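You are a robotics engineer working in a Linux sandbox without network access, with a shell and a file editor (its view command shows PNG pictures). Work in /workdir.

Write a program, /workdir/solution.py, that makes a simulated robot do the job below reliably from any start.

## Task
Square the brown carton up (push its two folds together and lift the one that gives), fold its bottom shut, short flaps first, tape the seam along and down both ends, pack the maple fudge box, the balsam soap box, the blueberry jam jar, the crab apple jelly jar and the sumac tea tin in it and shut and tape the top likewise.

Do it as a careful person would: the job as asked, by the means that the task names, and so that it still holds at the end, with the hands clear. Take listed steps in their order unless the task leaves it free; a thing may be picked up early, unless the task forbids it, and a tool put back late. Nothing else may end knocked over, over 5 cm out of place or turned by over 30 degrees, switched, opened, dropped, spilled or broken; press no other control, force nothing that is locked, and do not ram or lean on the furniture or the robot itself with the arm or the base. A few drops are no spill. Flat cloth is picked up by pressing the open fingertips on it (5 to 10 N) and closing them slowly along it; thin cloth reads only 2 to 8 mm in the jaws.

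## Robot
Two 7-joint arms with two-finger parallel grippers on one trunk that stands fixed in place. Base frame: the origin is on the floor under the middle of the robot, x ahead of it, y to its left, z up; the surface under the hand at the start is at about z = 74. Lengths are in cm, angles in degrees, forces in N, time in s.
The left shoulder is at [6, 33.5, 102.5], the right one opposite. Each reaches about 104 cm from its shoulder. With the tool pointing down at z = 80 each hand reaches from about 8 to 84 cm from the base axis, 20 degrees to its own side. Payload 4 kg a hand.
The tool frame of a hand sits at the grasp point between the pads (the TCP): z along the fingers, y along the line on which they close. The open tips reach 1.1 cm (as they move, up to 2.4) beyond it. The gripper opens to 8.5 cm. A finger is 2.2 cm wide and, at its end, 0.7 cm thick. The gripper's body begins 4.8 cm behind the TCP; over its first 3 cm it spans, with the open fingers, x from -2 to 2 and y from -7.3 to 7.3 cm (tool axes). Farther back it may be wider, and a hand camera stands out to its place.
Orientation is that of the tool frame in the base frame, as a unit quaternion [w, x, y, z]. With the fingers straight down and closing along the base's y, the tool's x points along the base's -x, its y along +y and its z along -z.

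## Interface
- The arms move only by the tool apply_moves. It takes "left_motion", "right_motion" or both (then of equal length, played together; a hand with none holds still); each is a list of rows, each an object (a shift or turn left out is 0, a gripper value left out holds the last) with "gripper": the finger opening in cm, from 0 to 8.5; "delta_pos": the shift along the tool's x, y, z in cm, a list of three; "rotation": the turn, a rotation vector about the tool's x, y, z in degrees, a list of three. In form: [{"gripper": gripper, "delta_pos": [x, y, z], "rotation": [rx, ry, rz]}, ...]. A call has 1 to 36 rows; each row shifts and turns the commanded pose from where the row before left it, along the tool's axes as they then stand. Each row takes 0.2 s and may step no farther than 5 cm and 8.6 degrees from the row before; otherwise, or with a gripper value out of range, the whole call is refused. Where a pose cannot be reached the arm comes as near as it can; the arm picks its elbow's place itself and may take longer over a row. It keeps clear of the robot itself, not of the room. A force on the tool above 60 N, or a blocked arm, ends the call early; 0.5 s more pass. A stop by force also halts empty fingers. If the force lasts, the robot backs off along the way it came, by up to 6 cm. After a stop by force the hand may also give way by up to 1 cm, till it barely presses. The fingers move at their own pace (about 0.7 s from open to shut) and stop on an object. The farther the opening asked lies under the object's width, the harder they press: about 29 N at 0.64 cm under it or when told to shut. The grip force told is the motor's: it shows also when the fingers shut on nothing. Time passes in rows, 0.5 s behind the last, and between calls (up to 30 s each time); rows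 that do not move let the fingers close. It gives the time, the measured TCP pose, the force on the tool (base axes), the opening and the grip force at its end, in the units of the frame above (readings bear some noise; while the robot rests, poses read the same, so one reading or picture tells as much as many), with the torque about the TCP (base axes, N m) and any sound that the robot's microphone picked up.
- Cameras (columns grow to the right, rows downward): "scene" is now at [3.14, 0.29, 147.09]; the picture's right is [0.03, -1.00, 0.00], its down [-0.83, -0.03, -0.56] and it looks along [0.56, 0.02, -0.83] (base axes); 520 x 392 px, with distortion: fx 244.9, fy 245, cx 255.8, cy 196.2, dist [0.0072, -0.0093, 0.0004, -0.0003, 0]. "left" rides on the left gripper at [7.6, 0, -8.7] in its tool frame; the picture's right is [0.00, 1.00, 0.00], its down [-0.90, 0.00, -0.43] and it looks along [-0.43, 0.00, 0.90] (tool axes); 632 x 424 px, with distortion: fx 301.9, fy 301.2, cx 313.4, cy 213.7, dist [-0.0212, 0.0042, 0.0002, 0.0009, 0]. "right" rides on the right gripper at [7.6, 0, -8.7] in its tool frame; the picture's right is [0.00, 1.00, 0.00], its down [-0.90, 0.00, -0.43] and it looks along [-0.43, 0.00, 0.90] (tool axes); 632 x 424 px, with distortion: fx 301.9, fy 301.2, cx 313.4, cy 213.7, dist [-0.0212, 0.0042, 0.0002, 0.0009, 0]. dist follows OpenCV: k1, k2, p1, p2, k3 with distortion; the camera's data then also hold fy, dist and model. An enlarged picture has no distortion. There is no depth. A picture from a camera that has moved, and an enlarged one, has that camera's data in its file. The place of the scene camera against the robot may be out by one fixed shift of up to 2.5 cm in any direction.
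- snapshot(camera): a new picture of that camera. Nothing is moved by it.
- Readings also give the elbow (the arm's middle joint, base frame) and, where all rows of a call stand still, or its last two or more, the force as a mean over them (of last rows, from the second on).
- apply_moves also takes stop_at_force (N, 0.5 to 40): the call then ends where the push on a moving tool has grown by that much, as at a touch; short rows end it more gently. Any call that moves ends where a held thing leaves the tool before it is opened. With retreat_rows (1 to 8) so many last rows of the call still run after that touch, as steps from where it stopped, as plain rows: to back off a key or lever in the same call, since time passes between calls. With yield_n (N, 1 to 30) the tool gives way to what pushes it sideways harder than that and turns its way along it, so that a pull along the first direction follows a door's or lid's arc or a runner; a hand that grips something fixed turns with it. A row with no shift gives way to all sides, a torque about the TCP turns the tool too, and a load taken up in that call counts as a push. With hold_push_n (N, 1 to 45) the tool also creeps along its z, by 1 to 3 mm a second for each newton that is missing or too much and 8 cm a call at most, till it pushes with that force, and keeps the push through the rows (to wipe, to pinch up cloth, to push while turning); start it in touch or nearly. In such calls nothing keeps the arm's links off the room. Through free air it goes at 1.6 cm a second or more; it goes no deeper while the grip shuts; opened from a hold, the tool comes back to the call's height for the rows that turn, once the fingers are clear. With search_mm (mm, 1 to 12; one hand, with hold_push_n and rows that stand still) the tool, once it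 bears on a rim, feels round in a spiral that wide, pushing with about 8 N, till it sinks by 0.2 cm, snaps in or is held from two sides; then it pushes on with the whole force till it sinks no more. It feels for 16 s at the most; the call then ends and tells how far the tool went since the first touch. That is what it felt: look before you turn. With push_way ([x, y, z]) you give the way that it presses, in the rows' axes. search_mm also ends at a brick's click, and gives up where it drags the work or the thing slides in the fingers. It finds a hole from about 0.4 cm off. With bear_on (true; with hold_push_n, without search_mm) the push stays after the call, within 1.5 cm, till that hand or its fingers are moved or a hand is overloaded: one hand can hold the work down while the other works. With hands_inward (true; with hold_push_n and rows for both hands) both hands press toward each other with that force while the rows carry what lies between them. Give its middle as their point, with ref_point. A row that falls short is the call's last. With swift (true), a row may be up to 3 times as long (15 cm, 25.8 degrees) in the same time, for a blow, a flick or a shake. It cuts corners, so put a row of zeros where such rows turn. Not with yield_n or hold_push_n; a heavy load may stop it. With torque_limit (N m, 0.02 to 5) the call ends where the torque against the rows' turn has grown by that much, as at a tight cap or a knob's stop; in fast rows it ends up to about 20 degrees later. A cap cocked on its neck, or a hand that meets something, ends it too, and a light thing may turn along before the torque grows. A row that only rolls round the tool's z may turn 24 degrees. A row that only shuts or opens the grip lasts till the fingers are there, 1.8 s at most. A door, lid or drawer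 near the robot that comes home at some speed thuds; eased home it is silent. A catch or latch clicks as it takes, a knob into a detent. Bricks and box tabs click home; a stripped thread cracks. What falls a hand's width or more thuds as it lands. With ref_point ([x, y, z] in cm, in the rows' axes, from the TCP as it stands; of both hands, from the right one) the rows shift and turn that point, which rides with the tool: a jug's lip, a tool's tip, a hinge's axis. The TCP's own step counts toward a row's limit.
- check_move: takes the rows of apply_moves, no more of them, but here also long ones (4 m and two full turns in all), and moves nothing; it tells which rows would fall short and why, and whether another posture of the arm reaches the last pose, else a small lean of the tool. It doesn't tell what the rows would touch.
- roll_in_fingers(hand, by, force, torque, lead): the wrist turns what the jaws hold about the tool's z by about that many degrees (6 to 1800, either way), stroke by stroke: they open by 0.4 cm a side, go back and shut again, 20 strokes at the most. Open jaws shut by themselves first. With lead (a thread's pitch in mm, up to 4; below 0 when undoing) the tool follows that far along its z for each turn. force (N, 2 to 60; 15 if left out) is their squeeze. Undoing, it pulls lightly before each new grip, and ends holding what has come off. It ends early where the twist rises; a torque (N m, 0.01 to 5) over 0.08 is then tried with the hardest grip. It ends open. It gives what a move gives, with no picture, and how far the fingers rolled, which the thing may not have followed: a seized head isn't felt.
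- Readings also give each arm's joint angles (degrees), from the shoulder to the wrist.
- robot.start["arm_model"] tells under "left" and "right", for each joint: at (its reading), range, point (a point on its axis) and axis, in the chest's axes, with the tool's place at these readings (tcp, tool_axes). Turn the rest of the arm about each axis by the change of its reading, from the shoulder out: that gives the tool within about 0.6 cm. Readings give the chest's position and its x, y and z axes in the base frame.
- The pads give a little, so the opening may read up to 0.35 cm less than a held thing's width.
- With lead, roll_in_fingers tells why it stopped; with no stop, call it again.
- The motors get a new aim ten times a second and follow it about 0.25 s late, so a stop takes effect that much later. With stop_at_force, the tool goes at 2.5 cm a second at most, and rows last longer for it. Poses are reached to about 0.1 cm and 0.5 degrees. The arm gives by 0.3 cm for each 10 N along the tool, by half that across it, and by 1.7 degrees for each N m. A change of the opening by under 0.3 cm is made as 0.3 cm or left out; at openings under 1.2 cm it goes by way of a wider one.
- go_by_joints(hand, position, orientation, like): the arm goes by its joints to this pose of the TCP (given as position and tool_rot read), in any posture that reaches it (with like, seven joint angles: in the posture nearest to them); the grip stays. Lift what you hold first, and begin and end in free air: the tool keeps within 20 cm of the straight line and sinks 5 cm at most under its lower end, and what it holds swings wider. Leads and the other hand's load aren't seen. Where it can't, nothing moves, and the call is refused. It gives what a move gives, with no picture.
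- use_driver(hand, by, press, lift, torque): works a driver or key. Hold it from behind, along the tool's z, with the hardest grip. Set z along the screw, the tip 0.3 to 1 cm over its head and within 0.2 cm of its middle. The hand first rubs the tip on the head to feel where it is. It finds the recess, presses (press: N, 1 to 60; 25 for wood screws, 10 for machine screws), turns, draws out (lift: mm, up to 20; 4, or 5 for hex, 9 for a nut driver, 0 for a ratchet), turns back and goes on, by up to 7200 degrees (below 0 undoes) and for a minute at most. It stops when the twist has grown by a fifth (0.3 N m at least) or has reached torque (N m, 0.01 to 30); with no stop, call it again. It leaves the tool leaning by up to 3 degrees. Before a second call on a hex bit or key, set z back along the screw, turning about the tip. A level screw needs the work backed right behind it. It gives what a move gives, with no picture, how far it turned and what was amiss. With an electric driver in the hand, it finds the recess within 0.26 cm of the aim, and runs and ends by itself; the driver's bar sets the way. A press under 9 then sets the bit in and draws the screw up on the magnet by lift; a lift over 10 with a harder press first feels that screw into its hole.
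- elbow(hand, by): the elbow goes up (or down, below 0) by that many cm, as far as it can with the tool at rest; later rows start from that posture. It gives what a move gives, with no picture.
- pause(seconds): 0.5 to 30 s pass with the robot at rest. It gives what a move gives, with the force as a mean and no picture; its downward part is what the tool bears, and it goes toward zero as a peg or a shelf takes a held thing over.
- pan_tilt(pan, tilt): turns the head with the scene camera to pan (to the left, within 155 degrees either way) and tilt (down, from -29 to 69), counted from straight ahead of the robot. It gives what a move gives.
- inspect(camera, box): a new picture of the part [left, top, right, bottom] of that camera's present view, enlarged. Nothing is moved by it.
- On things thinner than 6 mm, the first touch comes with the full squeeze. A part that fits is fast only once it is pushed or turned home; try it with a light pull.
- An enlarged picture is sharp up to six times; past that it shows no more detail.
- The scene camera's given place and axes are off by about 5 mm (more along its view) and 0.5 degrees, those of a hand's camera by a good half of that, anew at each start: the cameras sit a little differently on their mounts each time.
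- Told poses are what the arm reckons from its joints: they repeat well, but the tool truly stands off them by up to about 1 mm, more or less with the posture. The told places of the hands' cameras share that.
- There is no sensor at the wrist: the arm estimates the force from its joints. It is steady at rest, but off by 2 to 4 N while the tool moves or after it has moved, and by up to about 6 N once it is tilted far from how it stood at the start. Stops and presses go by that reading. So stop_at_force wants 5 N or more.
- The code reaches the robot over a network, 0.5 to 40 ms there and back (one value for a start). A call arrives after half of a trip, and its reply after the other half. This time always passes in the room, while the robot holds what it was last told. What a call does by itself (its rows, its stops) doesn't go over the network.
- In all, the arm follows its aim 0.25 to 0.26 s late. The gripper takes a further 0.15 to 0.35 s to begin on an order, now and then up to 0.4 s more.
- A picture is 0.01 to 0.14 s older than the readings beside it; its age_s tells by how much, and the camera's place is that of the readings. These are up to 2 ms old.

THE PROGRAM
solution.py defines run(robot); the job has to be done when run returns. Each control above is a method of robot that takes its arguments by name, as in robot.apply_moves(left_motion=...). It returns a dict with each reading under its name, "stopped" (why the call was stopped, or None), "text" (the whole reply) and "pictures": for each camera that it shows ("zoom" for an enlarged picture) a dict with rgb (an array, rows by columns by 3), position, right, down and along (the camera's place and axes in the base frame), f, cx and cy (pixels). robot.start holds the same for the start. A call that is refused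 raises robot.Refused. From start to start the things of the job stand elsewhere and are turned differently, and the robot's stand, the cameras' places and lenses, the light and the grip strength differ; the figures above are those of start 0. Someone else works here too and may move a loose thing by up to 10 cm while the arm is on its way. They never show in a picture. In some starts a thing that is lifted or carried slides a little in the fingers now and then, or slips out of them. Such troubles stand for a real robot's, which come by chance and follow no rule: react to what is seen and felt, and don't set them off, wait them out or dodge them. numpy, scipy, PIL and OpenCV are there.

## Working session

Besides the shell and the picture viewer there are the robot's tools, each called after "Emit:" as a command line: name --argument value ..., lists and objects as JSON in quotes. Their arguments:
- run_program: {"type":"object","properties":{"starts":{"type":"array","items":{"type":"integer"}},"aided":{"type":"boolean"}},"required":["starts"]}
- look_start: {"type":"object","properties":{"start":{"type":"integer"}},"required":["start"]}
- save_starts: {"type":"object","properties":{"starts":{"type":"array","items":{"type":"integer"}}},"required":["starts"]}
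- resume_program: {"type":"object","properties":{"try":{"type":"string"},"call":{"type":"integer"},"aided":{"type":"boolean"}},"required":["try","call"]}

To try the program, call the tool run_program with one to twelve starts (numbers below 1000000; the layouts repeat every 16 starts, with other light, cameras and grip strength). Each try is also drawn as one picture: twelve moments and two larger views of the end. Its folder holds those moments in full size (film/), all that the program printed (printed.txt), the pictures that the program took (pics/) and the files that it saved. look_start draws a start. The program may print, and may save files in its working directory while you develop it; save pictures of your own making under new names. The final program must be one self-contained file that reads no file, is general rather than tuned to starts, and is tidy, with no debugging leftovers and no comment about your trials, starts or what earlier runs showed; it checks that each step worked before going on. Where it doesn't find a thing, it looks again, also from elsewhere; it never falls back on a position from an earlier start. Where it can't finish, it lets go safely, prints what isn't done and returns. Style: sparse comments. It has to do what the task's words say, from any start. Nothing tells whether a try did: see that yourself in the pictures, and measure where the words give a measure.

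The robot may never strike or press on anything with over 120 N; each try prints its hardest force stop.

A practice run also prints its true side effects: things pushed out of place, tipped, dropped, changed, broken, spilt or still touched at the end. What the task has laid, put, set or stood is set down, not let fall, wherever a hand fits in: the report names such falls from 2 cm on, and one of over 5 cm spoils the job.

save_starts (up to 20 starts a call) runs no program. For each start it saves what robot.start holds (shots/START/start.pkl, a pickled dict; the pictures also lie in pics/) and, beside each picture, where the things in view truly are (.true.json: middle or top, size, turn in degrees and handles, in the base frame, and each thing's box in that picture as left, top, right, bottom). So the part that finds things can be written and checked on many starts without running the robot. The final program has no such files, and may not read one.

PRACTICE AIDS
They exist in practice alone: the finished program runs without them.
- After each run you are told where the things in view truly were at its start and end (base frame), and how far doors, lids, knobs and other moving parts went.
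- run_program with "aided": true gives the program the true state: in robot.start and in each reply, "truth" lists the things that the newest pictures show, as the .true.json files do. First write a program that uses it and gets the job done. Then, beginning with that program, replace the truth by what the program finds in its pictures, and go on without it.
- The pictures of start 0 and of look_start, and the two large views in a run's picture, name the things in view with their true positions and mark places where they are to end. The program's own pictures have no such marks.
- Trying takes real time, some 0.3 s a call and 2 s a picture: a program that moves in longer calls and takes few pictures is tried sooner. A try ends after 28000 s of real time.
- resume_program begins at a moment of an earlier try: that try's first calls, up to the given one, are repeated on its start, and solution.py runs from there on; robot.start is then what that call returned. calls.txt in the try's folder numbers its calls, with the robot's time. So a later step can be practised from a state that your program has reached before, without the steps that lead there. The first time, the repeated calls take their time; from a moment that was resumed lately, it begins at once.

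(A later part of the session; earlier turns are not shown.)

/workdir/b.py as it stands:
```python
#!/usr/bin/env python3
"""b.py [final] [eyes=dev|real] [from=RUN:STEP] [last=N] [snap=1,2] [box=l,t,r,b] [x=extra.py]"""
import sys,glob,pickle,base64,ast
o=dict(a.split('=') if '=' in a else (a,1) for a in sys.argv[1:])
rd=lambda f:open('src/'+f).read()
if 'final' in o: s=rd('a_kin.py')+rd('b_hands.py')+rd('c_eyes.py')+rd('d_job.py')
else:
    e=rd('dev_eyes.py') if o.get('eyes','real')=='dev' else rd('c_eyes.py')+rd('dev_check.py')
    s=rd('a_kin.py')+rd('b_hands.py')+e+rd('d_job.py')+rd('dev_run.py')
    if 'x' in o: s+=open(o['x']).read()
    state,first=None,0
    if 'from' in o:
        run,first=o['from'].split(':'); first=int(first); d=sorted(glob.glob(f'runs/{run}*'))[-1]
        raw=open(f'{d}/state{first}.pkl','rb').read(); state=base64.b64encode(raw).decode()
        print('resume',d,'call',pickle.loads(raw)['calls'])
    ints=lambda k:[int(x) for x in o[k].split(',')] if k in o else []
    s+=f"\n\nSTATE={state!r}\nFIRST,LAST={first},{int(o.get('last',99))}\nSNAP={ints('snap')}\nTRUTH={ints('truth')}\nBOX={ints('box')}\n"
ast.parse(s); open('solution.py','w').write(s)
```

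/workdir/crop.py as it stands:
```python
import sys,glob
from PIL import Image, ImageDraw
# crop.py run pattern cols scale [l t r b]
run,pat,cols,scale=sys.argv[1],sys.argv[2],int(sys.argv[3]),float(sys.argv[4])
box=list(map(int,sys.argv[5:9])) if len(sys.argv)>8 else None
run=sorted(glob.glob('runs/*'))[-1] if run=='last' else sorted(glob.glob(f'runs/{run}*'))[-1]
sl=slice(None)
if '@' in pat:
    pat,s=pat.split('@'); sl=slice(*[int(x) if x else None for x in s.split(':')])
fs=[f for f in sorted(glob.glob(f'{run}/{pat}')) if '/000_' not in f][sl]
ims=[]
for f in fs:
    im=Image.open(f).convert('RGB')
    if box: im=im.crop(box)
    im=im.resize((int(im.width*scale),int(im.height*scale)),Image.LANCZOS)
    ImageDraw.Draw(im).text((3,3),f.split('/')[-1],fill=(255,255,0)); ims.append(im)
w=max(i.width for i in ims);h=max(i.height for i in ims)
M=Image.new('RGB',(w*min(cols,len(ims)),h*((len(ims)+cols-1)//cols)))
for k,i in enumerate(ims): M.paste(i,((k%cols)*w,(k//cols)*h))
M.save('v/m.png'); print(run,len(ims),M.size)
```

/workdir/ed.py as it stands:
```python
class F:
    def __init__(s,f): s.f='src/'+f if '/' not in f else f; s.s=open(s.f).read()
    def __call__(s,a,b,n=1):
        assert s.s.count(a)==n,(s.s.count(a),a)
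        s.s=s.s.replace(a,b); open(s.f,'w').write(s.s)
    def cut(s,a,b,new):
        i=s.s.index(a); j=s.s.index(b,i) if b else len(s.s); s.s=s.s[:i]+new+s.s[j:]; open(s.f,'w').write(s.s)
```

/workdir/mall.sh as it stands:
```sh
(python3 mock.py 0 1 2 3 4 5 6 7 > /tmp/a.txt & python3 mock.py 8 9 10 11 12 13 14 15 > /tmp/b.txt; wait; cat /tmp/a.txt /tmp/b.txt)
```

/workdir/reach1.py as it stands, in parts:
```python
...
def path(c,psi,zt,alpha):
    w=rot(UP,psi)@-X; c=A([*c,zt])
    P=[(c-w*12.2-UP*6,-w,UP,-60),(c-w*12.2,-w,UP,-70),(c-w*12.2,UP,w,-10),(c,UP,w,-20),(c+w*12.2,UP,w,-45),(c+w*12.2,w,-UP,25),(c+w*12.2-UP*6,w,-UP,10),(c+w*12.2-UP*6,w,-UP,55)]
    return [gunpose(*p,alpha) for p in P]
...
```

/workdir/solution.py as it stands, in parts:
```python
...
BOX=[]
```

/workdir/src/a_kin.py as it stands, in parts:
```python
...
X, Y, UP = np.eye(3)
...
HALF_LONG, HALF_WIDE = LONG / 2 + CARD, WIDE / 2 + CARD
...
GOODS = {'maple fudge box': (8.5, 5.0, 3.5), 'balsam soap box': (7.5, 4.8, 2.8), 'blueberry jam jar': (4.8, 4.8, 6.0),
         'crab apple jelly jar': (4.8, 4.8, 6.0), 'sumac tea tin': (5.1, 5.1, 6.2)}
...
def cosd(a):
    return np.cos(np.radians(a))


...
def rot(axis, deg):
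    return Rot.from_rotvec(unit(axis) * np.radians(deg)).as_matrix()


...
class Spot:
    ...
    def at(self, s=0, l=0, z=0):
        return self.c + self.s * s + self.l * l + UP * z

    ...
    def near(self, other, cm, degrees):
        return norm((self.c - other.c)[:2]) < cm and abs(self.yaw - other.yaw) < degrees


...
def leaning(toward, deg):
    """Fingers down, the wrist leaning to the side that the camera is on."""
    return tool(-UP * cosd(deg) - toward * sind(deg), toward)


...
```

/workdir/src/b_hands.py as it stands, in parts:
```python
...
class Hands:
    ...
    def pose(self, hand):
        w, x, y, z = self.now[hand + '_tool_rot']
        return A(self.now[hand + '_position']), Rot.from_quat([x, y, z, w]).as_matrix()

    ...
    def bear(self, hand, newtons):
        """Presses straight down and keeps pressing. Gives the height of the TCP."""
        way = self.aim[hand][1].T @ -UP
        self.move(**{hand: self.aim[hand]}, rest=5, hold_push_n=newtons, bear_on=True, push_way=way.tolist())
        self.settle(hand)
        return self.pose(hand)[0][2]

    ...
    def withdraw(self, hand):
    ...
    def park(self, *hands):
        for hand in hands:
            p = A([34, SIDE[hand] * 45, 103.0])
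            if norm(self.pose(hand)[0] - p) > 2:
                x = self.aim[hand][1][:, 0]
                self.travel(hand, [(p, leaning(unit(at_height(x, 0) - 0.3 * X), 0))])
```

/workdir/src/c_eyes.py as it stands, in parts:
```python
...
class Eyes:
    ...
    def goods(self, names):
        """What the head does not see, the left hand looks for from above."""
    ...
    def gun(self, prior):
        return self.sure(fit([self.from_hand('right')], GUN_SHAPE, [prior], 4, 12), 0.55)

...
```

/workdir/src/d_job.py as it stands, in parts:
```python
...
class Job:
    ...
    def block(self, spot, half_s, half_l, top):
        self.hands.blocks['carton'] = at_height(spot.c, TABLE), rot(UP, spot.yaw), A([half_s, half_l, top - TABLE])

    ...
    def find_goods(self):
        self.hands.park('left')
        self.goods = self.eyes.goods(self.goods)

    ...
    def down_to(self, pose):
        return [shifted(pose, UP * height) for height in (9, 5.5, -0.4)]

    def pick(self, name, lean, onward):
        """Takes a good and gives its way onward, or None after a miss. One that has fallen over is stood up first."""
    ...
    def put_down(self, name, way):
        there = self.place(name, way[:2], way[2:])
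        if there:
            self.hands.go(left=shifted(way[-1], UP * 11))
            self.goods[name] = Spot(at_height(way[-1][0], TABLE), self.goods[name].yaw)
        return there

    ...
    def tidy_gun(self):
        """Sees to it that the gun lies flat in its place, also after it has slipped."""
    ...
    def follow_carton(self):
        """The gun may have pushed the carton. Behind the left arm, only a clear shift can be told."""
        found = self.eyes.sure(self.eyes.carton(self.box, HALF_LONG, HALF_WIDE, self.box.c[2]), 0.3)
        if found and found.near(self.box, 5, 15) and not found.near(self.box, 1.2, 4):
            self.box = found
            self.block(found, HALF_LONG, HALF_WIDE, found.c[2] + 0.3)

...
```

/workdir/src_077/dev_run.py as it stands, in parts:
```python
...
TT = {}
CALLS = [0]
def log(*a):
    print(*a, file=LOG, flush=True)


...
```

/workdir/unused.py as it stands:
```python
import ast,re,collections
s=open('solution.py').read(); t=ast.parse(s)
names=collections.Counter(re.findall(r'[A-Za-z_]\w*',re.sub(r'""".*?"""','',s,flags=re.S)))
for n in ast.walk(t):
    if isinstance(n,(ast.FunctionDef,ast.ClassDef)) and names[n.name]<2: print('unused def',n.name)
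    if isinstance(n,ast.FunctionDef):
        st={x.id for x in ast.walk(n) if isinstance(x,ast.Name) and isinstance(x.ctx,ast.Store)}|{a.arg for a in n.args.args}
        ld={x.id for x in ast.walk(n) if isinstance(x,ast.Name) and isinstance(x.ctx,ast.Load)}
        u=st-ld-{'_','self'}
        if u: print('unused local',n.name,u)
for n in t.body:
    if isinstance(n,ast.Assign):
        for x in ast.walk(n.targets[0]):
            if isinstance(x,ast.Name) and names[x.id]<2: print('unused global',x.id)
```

Emit:
resume_program --try "088_start110" --call 505 --aided true

```text
start 110: the program ran to its end; ended at 1334 s after 4 calls; force stops 0; side effects: gift carton back bottom is still touched; gift carton front bottom is still touched; picture: runs/089_start110/film.png
truly, at the start (base frame, cm): brown carton middle [42.3, -2.1, 74.2], turned -94.0 degrees; maple fudge box middle [54.7, 30.8, 75.7], turned 92.0 degrees; brown carton inside top [37.8, -1.8, 82.8], turned -94.0 degrees; balsam soap box middle [52.6, 20.2, 75.4], turned -37.0 degrees; blueberry jam jar middle [20.7, 7.7, 77.0], turned -47.0 degrees; crab apple jelly jar middle [27.8, 32.1, 77.0], turned -4.0 degrees; sumac tea tin middle [43.9, 32.8, 77.1], turned -143.0 degrees; brown carton back top flap middle [50.4, -19.8, 75.2], turned to 0.0 degrees (shut 90.0, open 0.0); brown carton front top flap middle [51.6, -2.8, 74.2], turned to 0.0 degrees (shut 90.0, open 0.0); brown carton left top flap middle [51.5, 0.7, 74.9], turned to 0.0 degrees (shut 90.0, open 0.0); brown carton back wall middle [41.0, -19.1, 75.2], turned to 178.0 degrees (shut 90.0, open 0.0); carton leaflet middle [72.2, -25.8, 87.3], turned -105.0 degrees; brown carton left wall middle [42.6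, 1.4, 74.9], turned to 2.0 degrees (shut 90.0, open 0.0); brown carton back bottom flap middle [31.7, -18.4, 75.2], turned to 0.0 degrees (shut 90.0, open 0.0); brown carton front bottom flap middle [32.9, -1.4, 74.2], turned to 0.0 degrees (shut 90.0, open 0.0); brown carton left bottom flap middle [33.6, 2.1, 74.9], turned to 0.0 degrees (shut 90.0, open 0.0)
truly, at the end (base frame, cm): brown carton middle [34.3, 4.0, 87.6], turned -141.0 degrees; maple fudge box middle [54.7, 30.8, 75.7], turned 92.0 degrees; brown carton inside top [39.8, -2.8, 92.1], turned -141.0 degrees; balsam soap box middle [52.6, 20.2, 75.4], turned -37.0 degrees; blueberry jam jar middle [20.7, 7.7, 77.0], turned -47.0 degrees; crab apple jelly jar middle [27.8, 32.1, 77.0], turned -4.0 degrees; sumac tea tin middle [43.9, 32.8, 77.1], turned -143.0 degrees; brown carton right bottom flap middle [33.5, -8.0, 92.3], turned to 90.0 degrees (shut 90.0, open 0.0); brown carton back bottom flap middle [42.0, -6.6, 92.7], turned to 90.3 degrees (shut 90.0, open 0.0); brown carton right wall middle [30.0, -10.6, 87.6], turned to 87.7 degrees (shut 90.0, open 0.0); brown carton front bottom flap middle [37.0, 0.6, 92.7], turned to 90.1 degrees (shut 90.0, open 0.0); brown carton back wall middle [44.7, -9.9, 87.6], turned to 92.3 degrees (shut 90.0, open 0.0); brown carton left bottom flap middle [45.6, 2.1, 92.3], turned to 90.0 degrees (shut 90.0, open 0.0); brown carton right top flap middle [30.0, -10.6, 78.7], turned to -0.0 degrees (shut 90.0, open 0.0); brown carton back top flap middle [44.7, -9.9, 78.3], turned to 0.3 degrees (shut 90.0, open 0.0); brown carton front top flap middle [34.5, 3.8, 78.3], turned to 2.7 degrees (shut 90.0, open 0.0)
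truly, parts that move: brown carton back top flap turns from 90 (shut) to 0 (open) degrees: 0 at the start, 0 to 0.3 on the way, 0.3 at the end; brown carton front top flap turns from 90 (shut) to 0 (open) degrees: 0 at the start, 0 to 2.8 on the way, 2.7 at the end; brown carton left top flap turns from 90 (shut) to 0 (open) degrees: 0 at the start, 0 to 0 on the way, 0 at the end; brown carton back wall turns from 90 (shut) to 0 (open) degrees: 178 at the start, 92.3 to 178 on the way, 92.3 at the end; brown carton left wall turns from 90 (shut) to 0 (open) degrees: 2 at the start, 2 to 87.7 on the way, 87.7 at the end; brown carton back bottom flap turns from 90 (shut) to 0 (open) degrees: 0 at the start, 0 to 90.3 on the way, 90.3 at the end; brown carton front bottom flap turns from 90 (shut) to 0 (open) degrees: 0 at the start, 0 to 90.3 on the way, 90.1 at the end; brown carton left bottom flap turns from 90 (shut) to 0 (open) degrees: 0 at the start, 0 to 90 on the way, 90 at the end
box [43.3 -4.1 92.7] 28.7 found [39.7 -3.3 92.7] 38.8 0.4 left F [ 0.4  2.3 11.1]
brown carton [34.3, 4.0, 87.6] -141.0 None
brown carton back wall [44.7, -9.9, 87.6] None 92.3
brown carton left wall None None None
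brown carton right wall [30.0, -10.6, 87.6] None 87.7
brown carton inside None -141.0 None
done; calls 115 cpu 2
```

```bash
cd /workdir && cat > /tmp/e.py <<'EOF'
import sys; sys.path.insert(0,'/workdir')
from ed import F
f=F('d_job.py')
f("""not found.near(self.box, 1.2, 4):
            self.box = found
            self.block(found, HALF_LONG, HALF_WIDE, found.c[2] + 0.3)
""","""not found.near(self.box, 1.2, 3):
            self.box = found
            self.block(found, HALF_LONG, HALF_WIDE, found.c[2] + 0.3)
        self.hands.bear('left', 20)
""")
F('./x_drop2.py')("""'call', at)
            job.tidy_gun()
""","""'call', at)
            job.tidy_gun()
            job.follow_carton(); box = job.box
            log('BOX', box.c.round(1), round(box.yaw), TT['brown carton']['centre'], TT['brown carton']['yaw'])
""")
EOF
python3 /tmp/e.py; sed -i 's/^SEED, AFTER = .*/SEED, AFTER = 3, 0/' x_drop2.py; ./b.py eyes=real from=069_start105:6 last=6 x=x_drop2.py
```

```text
resume runs/069_start105 call 137
```

Emit:
resume_program --try "069_start105" --call 137 --aided true

```text
start 105: the program ran to its end; ended at 454 s after 66 calls; force stops 0; side effects: none; picture: runs/090_start105/film.png
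truly, at the start (base frame, cm): brown carton middle [45.2, -5.9, 74.2], turned -97.0 degrees; maple fudge box middle [39.0, 21.6, 75.7], turned -175.0 degrees; brown carton inside top [40.7, -5.4, 82.8], turned -97.0 degrees; balsam soap box middle [46.8, 12.7, 75.4], turned -97.0 degrees; blueberry jam jar middle [25.6, 8.4, 77.0], turned 78.0 degrees; crab apple jelly jar middle [27.9, 23.1, 77.0], turned -141.0 degrees; sumac tea tin middle [58.6, 11.0, 77.1], turned -121.0 degrees; brown carton back top flap middle [52.5, -23.9, 75.2], turned to 0.0 degrees (shut 90.0, open 0.0); brown carton back wall middle [43.2, -22.8, 75.2], turned to 178.0 degrees (shut 90.0, open 0.0); carton leaflet middle [71.6, -18.0, 87.3], turned -106.0 degrees; brown carton front top flap middle [54.5, -7.0, 74.2], turned to 0.0 degrees (shut 90.0, open 0.0); brown carton back bottom flap middle [33.9, -21.7, 75.2], turned to 0.0 degrees (shut 90.0, open 0.0); brown carton left top flap middle [54.5, -3.5, 74.9], turned to 0.0 degrees (shut 90.0, open 0.0); brown carton left wall middle [45.6, -2.5, 74.9], turned to 2.0 degrees (shut 90.0, open 0.0); red tape gun middle [38.2, -42.1, 76.9], turned 8.0 degrees; brown carton front bottom flap middle [35.8, -4.8, 74.2], turned to 0.0 degrees (shut 90.0, open 0.0)
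truly, at the end (base frame, cm): brown carton middle [36.2, 3.6, 87.6], turned -150.0 degrees; maple fudge box middle [39.0, 21.6, 75.7], turned -175.0 degrees; balsam soap box middle [54.1, 23.1, 75.4], turned -98.0 degrees; blueberry jam jar middle [25.6, 8.4, 77.0], turned 78.0 degrees; crab apple jelly jar middle [27.9, 23.1, 77.0], turned -141.0 degrees; sumac tea tin middle [62.9, 16.0, 77.1], turned -116.0 degrees; red tape gun middle [30.0, -22.6, 76.9], turned -162.0 degrees; brown carton back wall middle [44.3, -11.8, 87.6], turned to 92.3 degrees (shut 90.0, open 0.0); brown carton back bottom flap middle [42.5, -8.7, 95.3], turned to 53.4 degrees (shut 90.0, open 0.0); brown carton right wall middle [29.7, -10.1, 87.6], turned to 87.7 degrees (shut 90.0, open 0.0); brown carton right bottom flap middle [33.5, -8.1, 92.4], turned to 88.9 degrees (shut 90.0, open 0.0); brown carton back top flap middle [44.3, -11.8, 78.3], turned to -0.2 degrees (shut 90.0, open 0.0); brown carton right top flap middle [29.7, -10.1, 78.7], turned to -0.1 degrees (shut 90.0, open 0.0)
truly, parts that move: brown carton back top flap turns from 90 (shut) to 0 (open) degrees: 0 at the start, -0.8 to 1.1 on the way, -0.2 at the end; brown carton back wall turns from 90 (shut) to 0 (open) degrees: 178 at the start, 89.5 to 178 on the way, 92.3 at the end; brown carton front top flap turns from 90 (shut) to 0 (open) degrees: 0 at the start, -0.1 to 1.2 on the way, 1.2 at the end; brown carton back bottom flap turns from 90 (shut) to 0 (open) degrees: 0 at the start, -0.3 to 90.3 on the way, 53.4 at the end; brown carton left top flap turns from 90 (shut) to 0 (open) degrees: 0 at the start, 0 to 0.1 on the way, 0.1 at the end; brown carton left wall turns from 90 (shut) to 0 (open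) degrees: 2 at the start, 2 to 90.5 on the way, 87.7 at the end; brown carton front bottom flap turns from 90 (shut) to 0 (open) degrees: 0 at the start, -3.5 to 90.3 on the way, 53.3 at the end; brown carton left bottom flap turns from 90 (shut) to 0 (open) degrees: 0 at the start, 0 to 133.3 on the way, 88.9 at the end
drop 0 near 0.71 call 148
Stopped in step 6 drops : the right hand finds no way to its work line 873 call 195
```

```bash
cd /workdir && cat > dl <<'EOF'
#!/bin/bash
grep  "SEEN\|DROP\|stopped\|REFUSED\|drag:35[5]\|STOP\|BOX" runs/$1*/log.txt | sed 's/, /,/g; s/ appl / /; s/the commanded pose.*//; s/gun_as_it_lies//; s/array//; s/the force on the tool changed by as much as was asked/FORCE/; s/ true .*//' | cut -c1-130 | head -70
EOF
chmod +x dl; ./dl 090
```

```text
DROP 0 near call 148
SEEN 156  (([ 55.4,-14.8, 76.8]),233,180)
SEEN 170  (([ 48.5,-26.9, 76.8]),233,180)
176 t424 shift_gun:1787 r[41.9,-34.5,106.1] F[0,0,1] g1.4/0 stopped in row 33 (right hand): the held thing left the tool; 
184 go_by_joints REFUSED it found no way there; nothing moved
186 go_by_joints REFUSED it found no way there; nothing moved
187 go_by_joints REFUSED it found no way there; nothing moved
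189 go_by_joints REFUSED it found no way there; nothing moved
190 go_by_joints REFUSED it found no way there; nothing moved
192 go_by_joints REFUSED it found no way there; nothing moved
193 go_by_joints REFUSED it found no way there; nothing moved
195 go_by_joints REFUSED it found no way there; nothing moved
STOP the right hand finds no way to its work
197 t443 withdraw:377 l[32.5,-8.9,100.7] F[0,-2,0] g7.1/0 stopped in row 5 (left hand): the held thing left the tool; 
```

```bash
cd /workdir && cat > /tmp/e.py <<'EOF'
import sys; sys.path.insert(0,'/workdir')
from ed import F
f=F('d_job.py')
f("gun, reach = self.gun, 28.4","gun, reach = self.gun, 27.7")
f("end, hanging = gun.at(-4.3), goal.at(4, 0, reach + 0.8)","end, hanging = gun.at(-2.3), goal.at(4, 0, reach + 1)")
f("rot(Y, -35 * t)","rot(Y, -28 * t)")
f("goal.at(reach * (1 - cosd(a)) - 4.3,","goal.at(reach * (1 - cosd(a)) - 3.6,")
f=F('c_eyes.py')
f("np.clip(p - X * 6, [34, -60, 102], [54, -29, 102]) + Y * aside","np.clip(p - X * 6, [34, -60, 102], [54, np.interp(p[0], [45, 60], [-34, -29]), 102]) + Y * aside")
EOF
python3 /tmp/e.py; sed -n 157,166p runs/090_start105/calls.txt | tr '\n' ';';  sed -i 's/^SEED, AFTER = .*/SEED, AFTER = 4, 164/' x_drop2.py; ./b.py eyes=real from=069_start105:6 last=6 x=x_drop2.py
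```

```text
157 352.3 s apply_moves;158 355.1 s apply_moves;159 361.2 s apply_moves;160 362.5 s apply_moves;161 369.1 s apply_moves;162 370.2 s apply_moves;163 372.9 s apply_moves;164 374.1 s apply_moves;165 376.6 s apply_moves;166 376.6 s snapshot;resume runs/069_start105 call 137
```

Emit:
resume_program --try "090_start105" --call 164 --aided true

```text
start 105: the program ran to its end; ended at 1337 s after 374 calls; force stops 1, the hardest at 60 N; side effects: none; picture: runs/091_start105/film.png
truly, at the start (base frame, cm): brown carton middle [45.2, -5.9, 74.2], turned -97.0 degrees; maple fudge box middle [39.0, 21.6, 75.7], turned -175.0 degrees; brown carton inside top [40.7, -5.4, 82.8], turned -97.0 degrees; balsam soap box middle [46.8, 12.7, 75.4], turned -97.0 degrees; blueberry jam jar middle [25.6, 8.4, 77.0], turned 78.0 degrees; crab apple jelly jar middle [27.9, 23.1, 77.0], turned -141.0 degrees; sumac tea tin middle [58.6, 11.0, 77.1], turned -121.0 degrees; brown carton back top flap middle [52.5, -23.9, 75.2], turned to 0.0 degrees (shut 90.0, open 0.0); brown carton back wall middle [43.2, -22.8, 75.2], turned to 178.0 degrees (shut 90.0, open 0.0); carton leaflet middle [71.6, -18.0, 87.3], turned -106.0 degrees; brown carton front top flap middle [54.5, -7.0, 74.2], turned to 0.0 degrees (shut 90.0, open 0.0); brown carton back bottom flap middle [33.9, -21.7, 75.2], turned to 0.0 degrees (shut 90.0, open 0.0); brown carton left top flap middle [54.5, -3.5, 74.9], turned to 0.0 degrees (shut 90.0, open 0.0); brown carton left wall middle [45.6, -2.5, 74.9], turned to 2.0 degrees (shut 90.0, open 0.0); red tape gun middle [38.2, -42.1, 76.9], turned 8.0 degrees; brown carton front bottom flap middle [35.8, -4.8, 74.2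], turned to 0.0 degrees (shut 90.0, open 0.0)
truly, at the end (base frame, cm): brown carton middle [35.3, 5.4, 87.6], turned -144.0 degrees; maple fudge box middle [39.0, 21.6, 75.7], turned -175.0 degrees; brown carton inside top [40.4, -1.6, 92.1], turned -144.0 degrees; balsam soap box middle [54.1, 23.1, 75.4], turned -98.0 degrees; blueberry jam jar middle [25.6, 8.4, 77.0], turned 78.0 degrees; crab apple jelly jar middle [27.9, 23.1, 77.0], turned -141.0 degrees; sumac tea tin middle [62.9, 16.0, 77.1], turned -116.0 degrees; brown carton right wall middle [30.3, -9.0, 87.6], turned to 87.7 degrees (shut 90.0, open 0.0); brown carton right bottom flap middle [33.9, -6.6, 92.4], turned to 89.2 degrees (shut 90.0, open 0.0); brown carton back bottom flap middle [43.0, -6.2, 95.3], turned to 53.4 degrees (shut 90.0, open 0.0); brown carton back wall middle [45.0, -9.0, 87.6], turned to 92.3 degrees (shut 90.0, open 0.0); red tape gun middle [62.3, -30.6, 79.3], turned 56.0 degrees; brown carton front bottom flap middle [37.4, 2.6, 95.3], turned to 53.3 degrees (shut 90.0, open 0.0); brown carton right top flap middle [30.4, -8.9, 78.7], turned to 1.1 degrees (shut 90.0, open 0.0)
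truly, parts that move: brown carton back top flap turns from 90 (shut) to 0 (open) degrees: 0 at the start, -0.3 to 2.3 on the way, -0.2 at the end; brown carton back wall turns from 90 (shut) to 0 (open) degrees: 178 at the start, 92.2 to 178 on the way, 92.3 at the end; brown carton front top flap turns from 90 (shut) to 0 (open) degrees: 0 at the start, -4.4 to 1.9 on the way, 1.9 at the end; brown carton back bottom flap turns from 90 (shut) to 0 (open) degrees: 0 at the start, 0 to 90.3 on the way, 53.4 at the end; brown carton left top flap turns from 90 (shut) to 0 (open) degrees: 0 at the start, 0 to 0 on the way, 0 at the end; brown carton left wall turns from 90 (shut) to 0 (open) degrees: 2 at the start, 2 to 87.7 on the way, 87.7 at the end; brown carton front bottom flap turns from 90 (shut) to 0 (open) degrees: 0 at the start, 0 to 90.3 on the way, 53.3 at the end; brown carton right bottom flap turns from 90 (shut) to 0 (open) degrees: 90 at the start, 89.2 to 90 on the way, 89.2 at the end
drop 0 near 0.52 call 200
drop 1 slip 0.94 call 260
drop 2 near 0.66 call 295
drop 3 far 0.52 call 369
drop 4 near 0.79 call 405
drop 5 far 0.62 call 505
Stopped in step 6 drops : the tape gun is not to be had line 1832 call 529
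```

```bash
cd /workdir && ./dl 091
```

```text
SEEN 171  (([ 48.5,-26.8, 76.8]),233,180)
179 t450 shift_gun:1787 r[26.3,-45.4,79.2] F[0,0,-1] g2.2/28 stopped in row 8 (right hand): FORCE; 
SEEN 187  (([ 28.3,-45.1, 76.8]),9,0)
DROP 0 near call 200
SEEN 210  (([59.1,-4.5,76.8]),236,-90)
SEEN 222  (([ 54.1,-15.9, 76.8]),236,-90)
SEEN 235  (([ 29.9,-54.2, 76.8]),2,0)
SEEN 247  (([ 29.8,-44.8, 76.8]),9,0)
BOX [42.3 -3.3 92.7] 30 [37.3,4.4,87.6] -149.0
259 t651 take_gun:1857 r[39.1,-35.9,101.1] F[-1,2,-1] g0.0/32 stopped in row 9 (right hand): the held thing left the tool; 
DROP 1 slip call 260
SEEN 268  (([ 34.2,-38.6, 76.8]),-14,0)
SEEN 281  (([ 29.8,-45. , 76.8]),10,0)
BOX [42.3 -3.3 92.7] 30 [37.3,4.4,87.6] -149.0
DROP 2 near call 295
SEEN 308  (([64.5,-8.7,76.8]),246,180)
313 t762 drag:355 r[48.1,-27.6,82.4] F[1,1,9] g0.0/32   
SEEN 323  (([ 57.4,-16.4, 76.8]),244,180)
SEEN 337  (([ 48.2,-26.1, 76.8]),244,180)
345 t876 shift_gun:1787 r[26.4,-45.5,79.4] F[-2,0,4] g2.2/31 stopped in row 8 (right hand): FORCE; 
SEEN 353  (([ 27.9,-45.2, 76.8]),10,0)
BOX [42.3 -3.3 92.7] 30 [37.1,4.5,87.6] -148.0
DROP 3 far call 369
SEEN 377  (([ 56. ,-17. , 76.8]),191,0)
SEEN 390  (([ 29.7,-45. , 76.8]),9,0)
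BOX [42.3 -3.3 92.7] 30 [36.8,4.2,88.0] -148.0
DROP 4 near call 405
SEEN 418  (([ 62.1,-14.4, 76.8]),232,180)
423 t1067 drag:355 r[42.4,-29.1,82.4] F[0,1,12] g0.0/30   
SEEN 433  (([ 52.6,-19.7, 76.8]),234,180)
439 t1121 shift_gun:1787 r[47.8,-25.9,105.6] F[-1,0,1] g1.4/0 stopped in row 28 (right hand): the held thing left the tool; 
SEEN 446  (([ 44.8,-15.3, 76.8]),201,0)
451 t1148 drag:355 r[34.3,-24.1,82.4] F[-2,0,0] g0.0/33 stopped in row 4 (right hand): the force on the tool passed its limit at 6
SEEN 461  (([ 44.6,-15.3, 76.8]),204,0)
466 t1184 drag:355 r[34.6,-35.3,82.4] F[0,5,11] g0.0/32   
SEEN 476  (([ 43.7,-25.9, 76.8]),210,0)
SEEN 489  (([ 29.5,-44.8, 76.8]),10,0)
BOX [40.9 -2.9 92.7] 33 [36.3,4.4,87.6] -146.0
DROP 5 far call 505
SEEN 517  None
SEEN 529 propped_handle None
STOP the tape gun is not to be had
531 t1323 withdraw:377 l[32.6,-8.9,96.4] F[0,-1,1] g7.2/1 stopped in row 4 (left hand): the held thing left the tool; 
```

```bash
cd /workdir; ./lg 091 434 453 150 | grep -v over_gun; ./lg 091 503 530 150 | grep -v over_gun; python3 crop.py 091_start105 'pics/*right.png@-12:' 4 0.48
```

```text
434 t1089 shift_gun:1784 go_b r[59.6,-3.1,123.9] F[-1,1,0] g8.5/0   q[-44,25,-82,103,-23,3,-30] 
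435 t1092 shift_gun:1784 go_b r[74.3,-16.5,119.5] F[-2,0,2] g8.5/0   q[-31,38,-78,92,-77,-39,-17] 
436 t1095 shift_gun:1784 go_b r[54.0,-17.9,94.8] F[-1,0,1] g8.5/0   q[-18,54,-78,82,-127,-86,-4] 
437 t1103 shift_gun:1785 r[54.0,-17.8,76.8] F[-1,1,2] g8.5/0   
438 t1105 shift_gun:1786 r[54.0,-17.9,76.8] F[-1,0,1] g2.2/32   
439 t1121 shift_gun:1787 r[47.8,-25.9,105.6] F[-1,0,1] g1.4/0 stopped in row 28 (right hand): LEFT; 
440 t1122 shift_gun:1788 r[47.8,-25.8,105.6] F[-1,0,1] g8.5/0   
EYE 446 gun_as_it_lies [44.8,-15.3] 201 err [4.09,-4.0,-0.0] -32.9 score 0.83
447 t1137 drag:352 r[34.0,-26.0,102.0] F[0,0,1] g0.0/32   
448 t1140 drag:352 r[34.3,-23.0,94.4] F[-1,1,0] g0.0/32   
449 t1145 drag:353 r[34.3,-22.9,82.8] F[0,2,1] g0.0/32   
450 t1147 drag:354 r[34.4,-22.9,82.4] F[-1,0,10] g0.0/30   
451 t1148 drag:355 r[34.3,-24.1,82.4] F[-2,0,0] g0.0/33 stopped in row 4 (right hand): the force on the tool passed its limit at 60 N (the readings ar
452 t1150 drag:357 r[34.3,-24.2,86.4] F[0,1,0] g0.0/32   
453 t1151 withdraw:373 r[34.3,-24.2,86.4] F[0,1,0] g2.5/0   
503 t1276 take_gun:1857 r[51.5,-16.2,114.3] F[-2,2,-4] g2.2/40   
504 t1278 drops:2154 r[54.3,-0.8,113.4] F[-2,3,-4] g2.2/40   
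505 t1279 drops:2159 r[54.2,-1.0,113.4] F[-2,4,0] g8.0/0   
EYE 517 gun_as_it_lies None score 0.09
runs/091_start105 12 (1212, 609)
```

View /workdir/v/m.png

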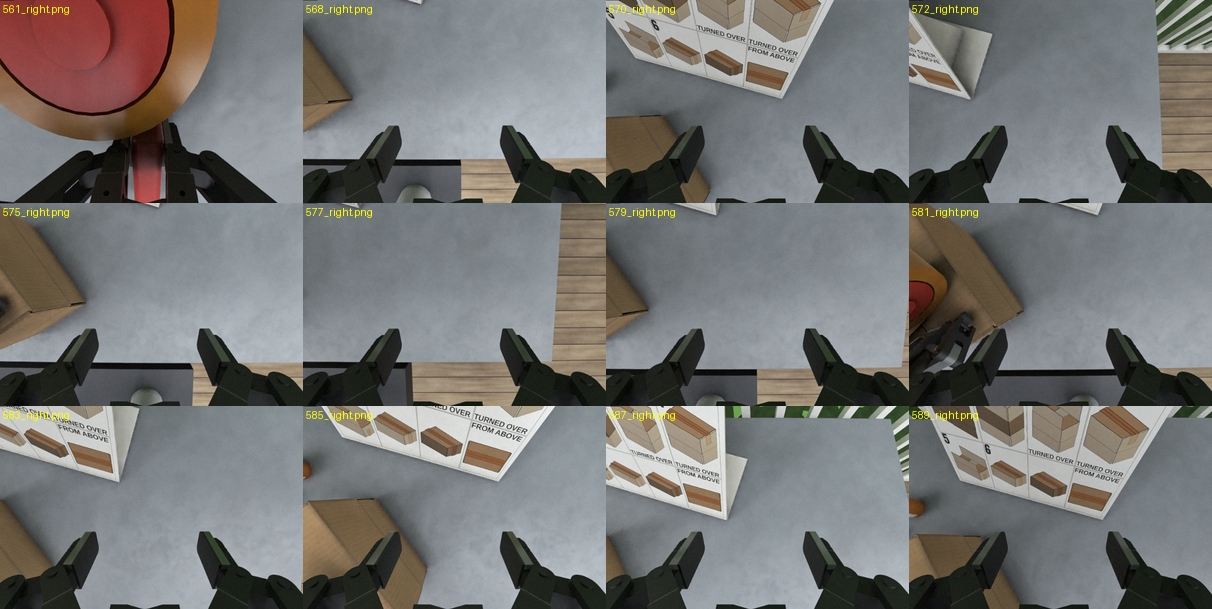

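```bash
cd /workdir && cat > /tmp/e.py <<'EOF'
import sys; sys.path.insert(0,'/workdir')
from ed import F
f=F('d_job.py')
f("""        for _ in range(8):
            self.hands.withdraw('right')""","""        for _ in range(10):
            self.hands.withdraw('right')""")
EOF
python3 /tmp/e.py; cat t_137.py | head -30; cat > x_hem.py <<'EOF'


def hem(job):
    hands = job.hands
    def tell(w):
        hands.park('left'); hands.robot.snapshot(camera='scene')
        print(w, CALLS[0], *['%s %s %s/%s' % (n.split()[-2], TT[n]['centre'][:2], TT[n]['yaw'], TT[n]['tilt']) for n in GOODS if 'jar' not in n])
    for name, side in (('balsam soap box', 1), ('maple fudge box', 1)):
        box = job.goods[name]
        l = box.l * np.sign(box.l @ [1, 1, 0])
        at = box.c + l * (GOODS[name][1] / 2 + 2.55 + 2.2)
        def onward(pose):
            return job.down_to((at + UP * 3.4, leaning(box.s * np.sign(box.s @ pose[1][:, 0]), 12)))
        way = job.pick('sumac tea tin', 12, onward)
        job.put_down('sumac tea tin', way)
        job.find_goods(); tell('hemmed')
        for k in range(3):
            before = CALLS[0]
            way = job.pick(name, 12, lambda pose: job.down_to(pose))
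            if way:
                job.put_down(name, way)
            job.find_goods(); tell('picked' if way else 'drawn')
            if way:
                break


_steps = Job.steps
Job.steps = lambda self: _steps(self)[:1] + [('hem', lambda: hem(self))]
EOF
./b.py eyes=real from=069_start105:1 last=1 x=x_hem.py
```

```text
from rp import *
run='077_start137'
views=[pic(run,'032_scene'),pic(run,'033_left')]
for b in (border(views,0,10,25.6,(-40,35)),border(views,-90,-75,-23.1,(20,70))): print(b.c,b.yaw)
ims=[]
for v,n in zip(views,('032_scene','033_left')):
    im=raw(run,n)['rgb'][...,::-1]; t=(np.clip(v.tints['table'],0,1)*255).astype(np.uint8)
    ims.append(cv2.resize(np.vstack([im,cv2.cvtColor(t,cv2.COLOR_GRAY2BGR)]),(520,700)))
cv2.imwrite('v/m.png',np.hstack(ims))
resume runs/069_start105 call 26
```

Emit:
resume_program --try "069_start105" --call 26 --aided true

```text
start 105: the program ran to its end; ended at 223 s after 77 calls; force stops 0; side effects: none; picture: runs/092_start105/film.png
truly, at the start (base frame, cm): brown carton middle [45.2, -5.9, 74.2], turned -97.0 degrees; maple fudge box middle [39.0, 21.6, 75.7], turned -175.0 degrees; brown carton inside top [40.7, -5.4, 82.8], turned -97.0 degrees; balsam soap box middle [46.8, 12.7, 75.4], turned -97.0 degrees; blueberry jam jar middle [25.6, 8.4, 77.0], turned 78.0 degrees; crab apple jelly jar middle [27.9, 23.1, 77.0], turned -141.0 degrees; sumac tea tin middle [58.6, 11.0, 77.1], turned -121.0 degrees; brown carton back top flap middle [52.5, -23.9, 75.2], turned to 0.0 degrees (shut 90.0, open 0.0); brown carton back wall middle [43.2, -22.8, 75.2], turned to 178.0 degrees (shut 90.0, open 0.0); carton leaflet middle [71.6, -18.0, 87.3], turned -106.0 degrees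; brown carton front top flap middle [54.5, -7.0, 74.2], turned to 0.0 degrees (shut 90.0, open 0.0); brown carton back bottom flap middle [33.9, -21.7, 75.2], turned to 0.0 degrees (shut 90.0, open 0.0); brown carton left top flap middle [54.5, -3.5, 74.9], turned to 0.0 degrees (shut 90.0, open 0.0); brown carton left wall middle [45.6, -2.5, 74.9], turned to 2.0 degrees (shut 90.0, open 0.0); red tape gun middle [38.2, -42.1, 76.9], turned 8.0 degrees; brown carton front bottom flap middle [35.8, -4.8, 74.2], turned to 0.0 degrees (shut 90.0, open 0.0)
truly, at the end (base frame, cm): brown carton middle [45.2, -5.9, 74.2], turned -97.0 degrees; maple fudge box middle [39.0, 26.2, 75.7], turned -177.0 degrees; brown carton inside top [40.7, -5.4, 82.8], turned -97.0 degrees; balsam soap box middle [42.7, 13.5, 75.4], turned -80.0 degrees; blueberry jam jar middle [25.6, 8.4, 77.0], turned 78.0 degrees; crab apple jelly jar middle [27.9, 23.1, 77.0], turned -141.0 degrees; sumac tea tin middle [57.7, 15.0, 76.5], turned -95.0 degrees; red tape gun middle [38.2, -42.1, 76.9], turned 8.0 degrees; brown carton right bottom flap middle [33.8, -25.3, 74.5], turned to -0.0 degrees (shut 90.0, open 0.0); brown carton right wall middle [42.8, -26.3, 74.5], turned to 2.0 degrees (shut 90.0, open 0.0); brown carton back bottom flap middle [33.9, -21.7, 75.2], turned to 0.0 degrees (shut 90.0, open 0.0); brown carton back wall middle [43.2, -22.8, 75.2], turned to 178.0 degrees (shut 90.0, open 0.0); brown carton right top flap middle [51.7, -27.4, 74.5], turned to -0.0 degrees (shut 90.0, open 0.0); brown carton back top flap middle [52.5, -23.9, 75.2], turned to 0.0 degrees (shut 90.0, open 0.0)
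truly, parts that move: brown carton back top flap turns from 90 (shut) to 0 (open) degrees: 0 at the start, 0 to 0 on the way, 0 at the end; brown carton back wall turns from 90 (shut) to 0 (open) degrees: 178 at the start, 178 to 178 on the way, 178 at the end; brown carton front top flap turns from 90 (shut) to 0 (open) degrees: 0 at the start, 0 to 0 on the way, 0 at the end; brown carton back bottom flap turns from 90 (shut) to 0 (open) degrees: 0 at the start, 0 to 0 on the way, 0 at the end; brown carton left top flap turns from 90 (shut) to 0 (open) degrees: 0 at the start, 0 to 0 on the way, 0 at the end; brown carton left wall turns from 90 (shut) to 0 (open) degrees: 2 at the start, 2 to 2 on the way, 2 at the end; brown carton front bottom flap turns from 90 (shut) to 0 (open) degrees: 0 at the start, 0 to 0 on the way, 0 at the end; brown carton left bottom flap turns from 90 (shut) to 0 (open) degrees: 0 at the start, 0 to 0 on the way, 0 at the end
hemmed 39 fudge [39.0, 21.6] -175.0/0 soap [46.8, 12.7] -97.0/0 tea [54.3, 11.9] -156.0/0
drawn 51 fudge [39.0, 21.6] -175.0/0 soap [42.5, 13.5] -80.0/0 tea [54.3, 11.9] -156.0/0
picked 65 fudge [39.0, 21.6] -175.0/0 soap [42.7, 13.5] -80.0/0 tea [54.3, 11.9] -156.0/0
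hemmed 76 fudge [39.0, 21.6] -175.0/0 soap [42.7, 13.5] -80.0/0 tea [57.7, 15.0] -95.0/89
drawn 88 fudge [38.8, 26.1] -177.0/0 soap [42.7, 13.5] -80.0/0 tea [57.7, 15.0] -95.0/89
picked 102 fudge [39.0, 26.2] -177.0/0 soap [42.7, 13.5] -80.0/0 tea [57.7, 15.0] -95.0/89
done; calls 102 cpu 31
```

```bash
cd /workdir && ./lg 092 66 77 150
```

```text
66 t140 pick:1268 l[34.2,45.0,103.0] F[-1,-1,0] g8.5/0   
67 t142 pick:1268 go_b l[45.8,34.8,97.2] F[-2,0,0] g8.5/0   q[-25,25,-44,98,29,72,116] 
68 t144 pick:1268 go_b l[54.3,11.8,94.4] F[0,0,1] g8.5/0   q[-11,46,-70,90,56,71,112] 
EYE 69 good sumac [54.3,12.0] 0 err [0.01,0.12,-0.0] 0.0 score 0.38
70 t146 pick:1276 l[54.4,12.0,85.4] F[-2,-2,2] g7.1/0   
71 t150 pick:1277 l[54.3,12.1,77.4] F[0,1,2] g7.1/0   
72 t152 pick:1278 l[54.3,12.0,77.4] F[0,1,2] g5.0/19   
73 t153 place:1294 l[46.9,19.9,86.4] F[1,-1,1] g4.6/0 stopped in row 7 (left hand): LEFT; 
74 t156 find_goods:1110 l[33.9,45.0,103.0] F[1,-1,1] g4.6/0   
EYE 75 good maple [39.2,21.6] 4 err [0.16,-0.01,-0.0] -0.6 score 0.81
EYE 75 good balsa [42.8,13.5] 99 err [0.02,-0.14,-0.0] -0.7 score 0.92
EYE 75 good blueb [25.5,8.4] 0 err [-0.08,0.04,-0.0] 0.0 score 0.87
EYE 75 good crab  [28.0,23.2] 0 err [0.11,0.11,-0.0] 0.0 score 0.87
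EYE 75 good sumac [57.6,14.9] -5 err [-0.07,-0.13,-0.0] 0.0 score 0.72
77 t162 drag:352 l[34.0,45.0,103.0] F[0,-1,1] g0.0/32   
```

```bash
cd /workdir; timeout 550 sh mall.sh 2>&1 | cut -c1-150 | tail -18; ./b.py final; awk 'length>120' solution.py; python3 unused.py; wc -l solution.py; rm -rf src_093; cp -r src src_093; cp solution.py final_093.py
```

```text
     folding the first short flap {'room': 4.6} ('left', 4, [36.0, -7.0, 80.0], [0.3, -0.8, -0.5], ['go'])
     taping the bottom {'post': 2.5} 
     packing {'room': 3.1} ('left', 4, [30.0, 29.0, 77.0], [-0.0, -0.2, -1.0], ['put_in', 'pick', 'pick', 'grip'])
     taping the top {'post': 2.5, 'low': 4.9, 'leaf': 1.9} 
12 ok work [40.5 -1.9] 32 cant [(6, 2.2), (16, 1.1)] calls 283 rows 1912 swings 52 T~755 cpu 30 crab[49, 12]>[56, 19] r1.4 mapl[41, 22]>[68, 28] r3.1 
     taping the bottom {'post': 1.2, 'room': 4.5} ('left', 7, [32.0, 11.0, 104.0], [0.2, -0.4, -0.9], ['go'])
     taping the top {'post': 1.2, 'low': 4.9, 'leaf': 1.0} 
13 ok work [47.  -8.1] 22 cant [(0, 2.8), (8, 1.7)] calls 279 rows 1989 swings 45 T~740 cpu 35 r2.9 bals[47, 1]>[58, 18] suma[38, 4]>[43, 26] r1.7 r6.
     taping the bottom {'post': 2.9} 
     taping the top {'post': 2.9, 'low': 4.9, 'leaf': 1.6} 
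14 ok work [42.4 -3.7] 29 cant [(4, 1.9), (14, 2.0)] calls 265 rows 1791 swings 60 T~751 cpu 39 r1.7 r3.2
     folding the first short flap {'room': 3.5} ('left', 4, [34.0, -9.0, 80.0], [0.3, -0.8, -0.5], ['go'])
     taping the bottom {'post': 1.5, 'leaf': 1.9} 
     packing {'room': 2.2} ('left', 4, [28.0, 32.0, 77.0], [0.0, 0.4, -0.9], ['put_in', 'pick', 'pick', 'grip'])
     taping the top {'post': 1.5, 'low': 4.9, 'leaf': 1.9} 
15 ok work [47.  -8.1] 22 cant [(0, 12.6), (0, 9.1)] calls 264 rows 1919 swings 44 T~713 cpu 44 flat+0.6 r4.3 r2.3
     taping the bottom {'post': 2.9} 
     taping the top {'post': 2.9, 'low': 4.9} 
unused def run
1936 solution.py
```

```bash
cd /workdir && cat mall.sh; cat /tmp/m*.txt 2>/dev/null | grep -v "^  " | cut -c1-40 | head -20
```

```text
(python3 mock.py 0 1 2 3 4 5 6 7 > /tmp/a.txt & python3 mock.py 8 9 10 11 12 13 14 15 > /tmp/b.txt; wait; cat /tmp/a.txt /tmp/b.txt)
```

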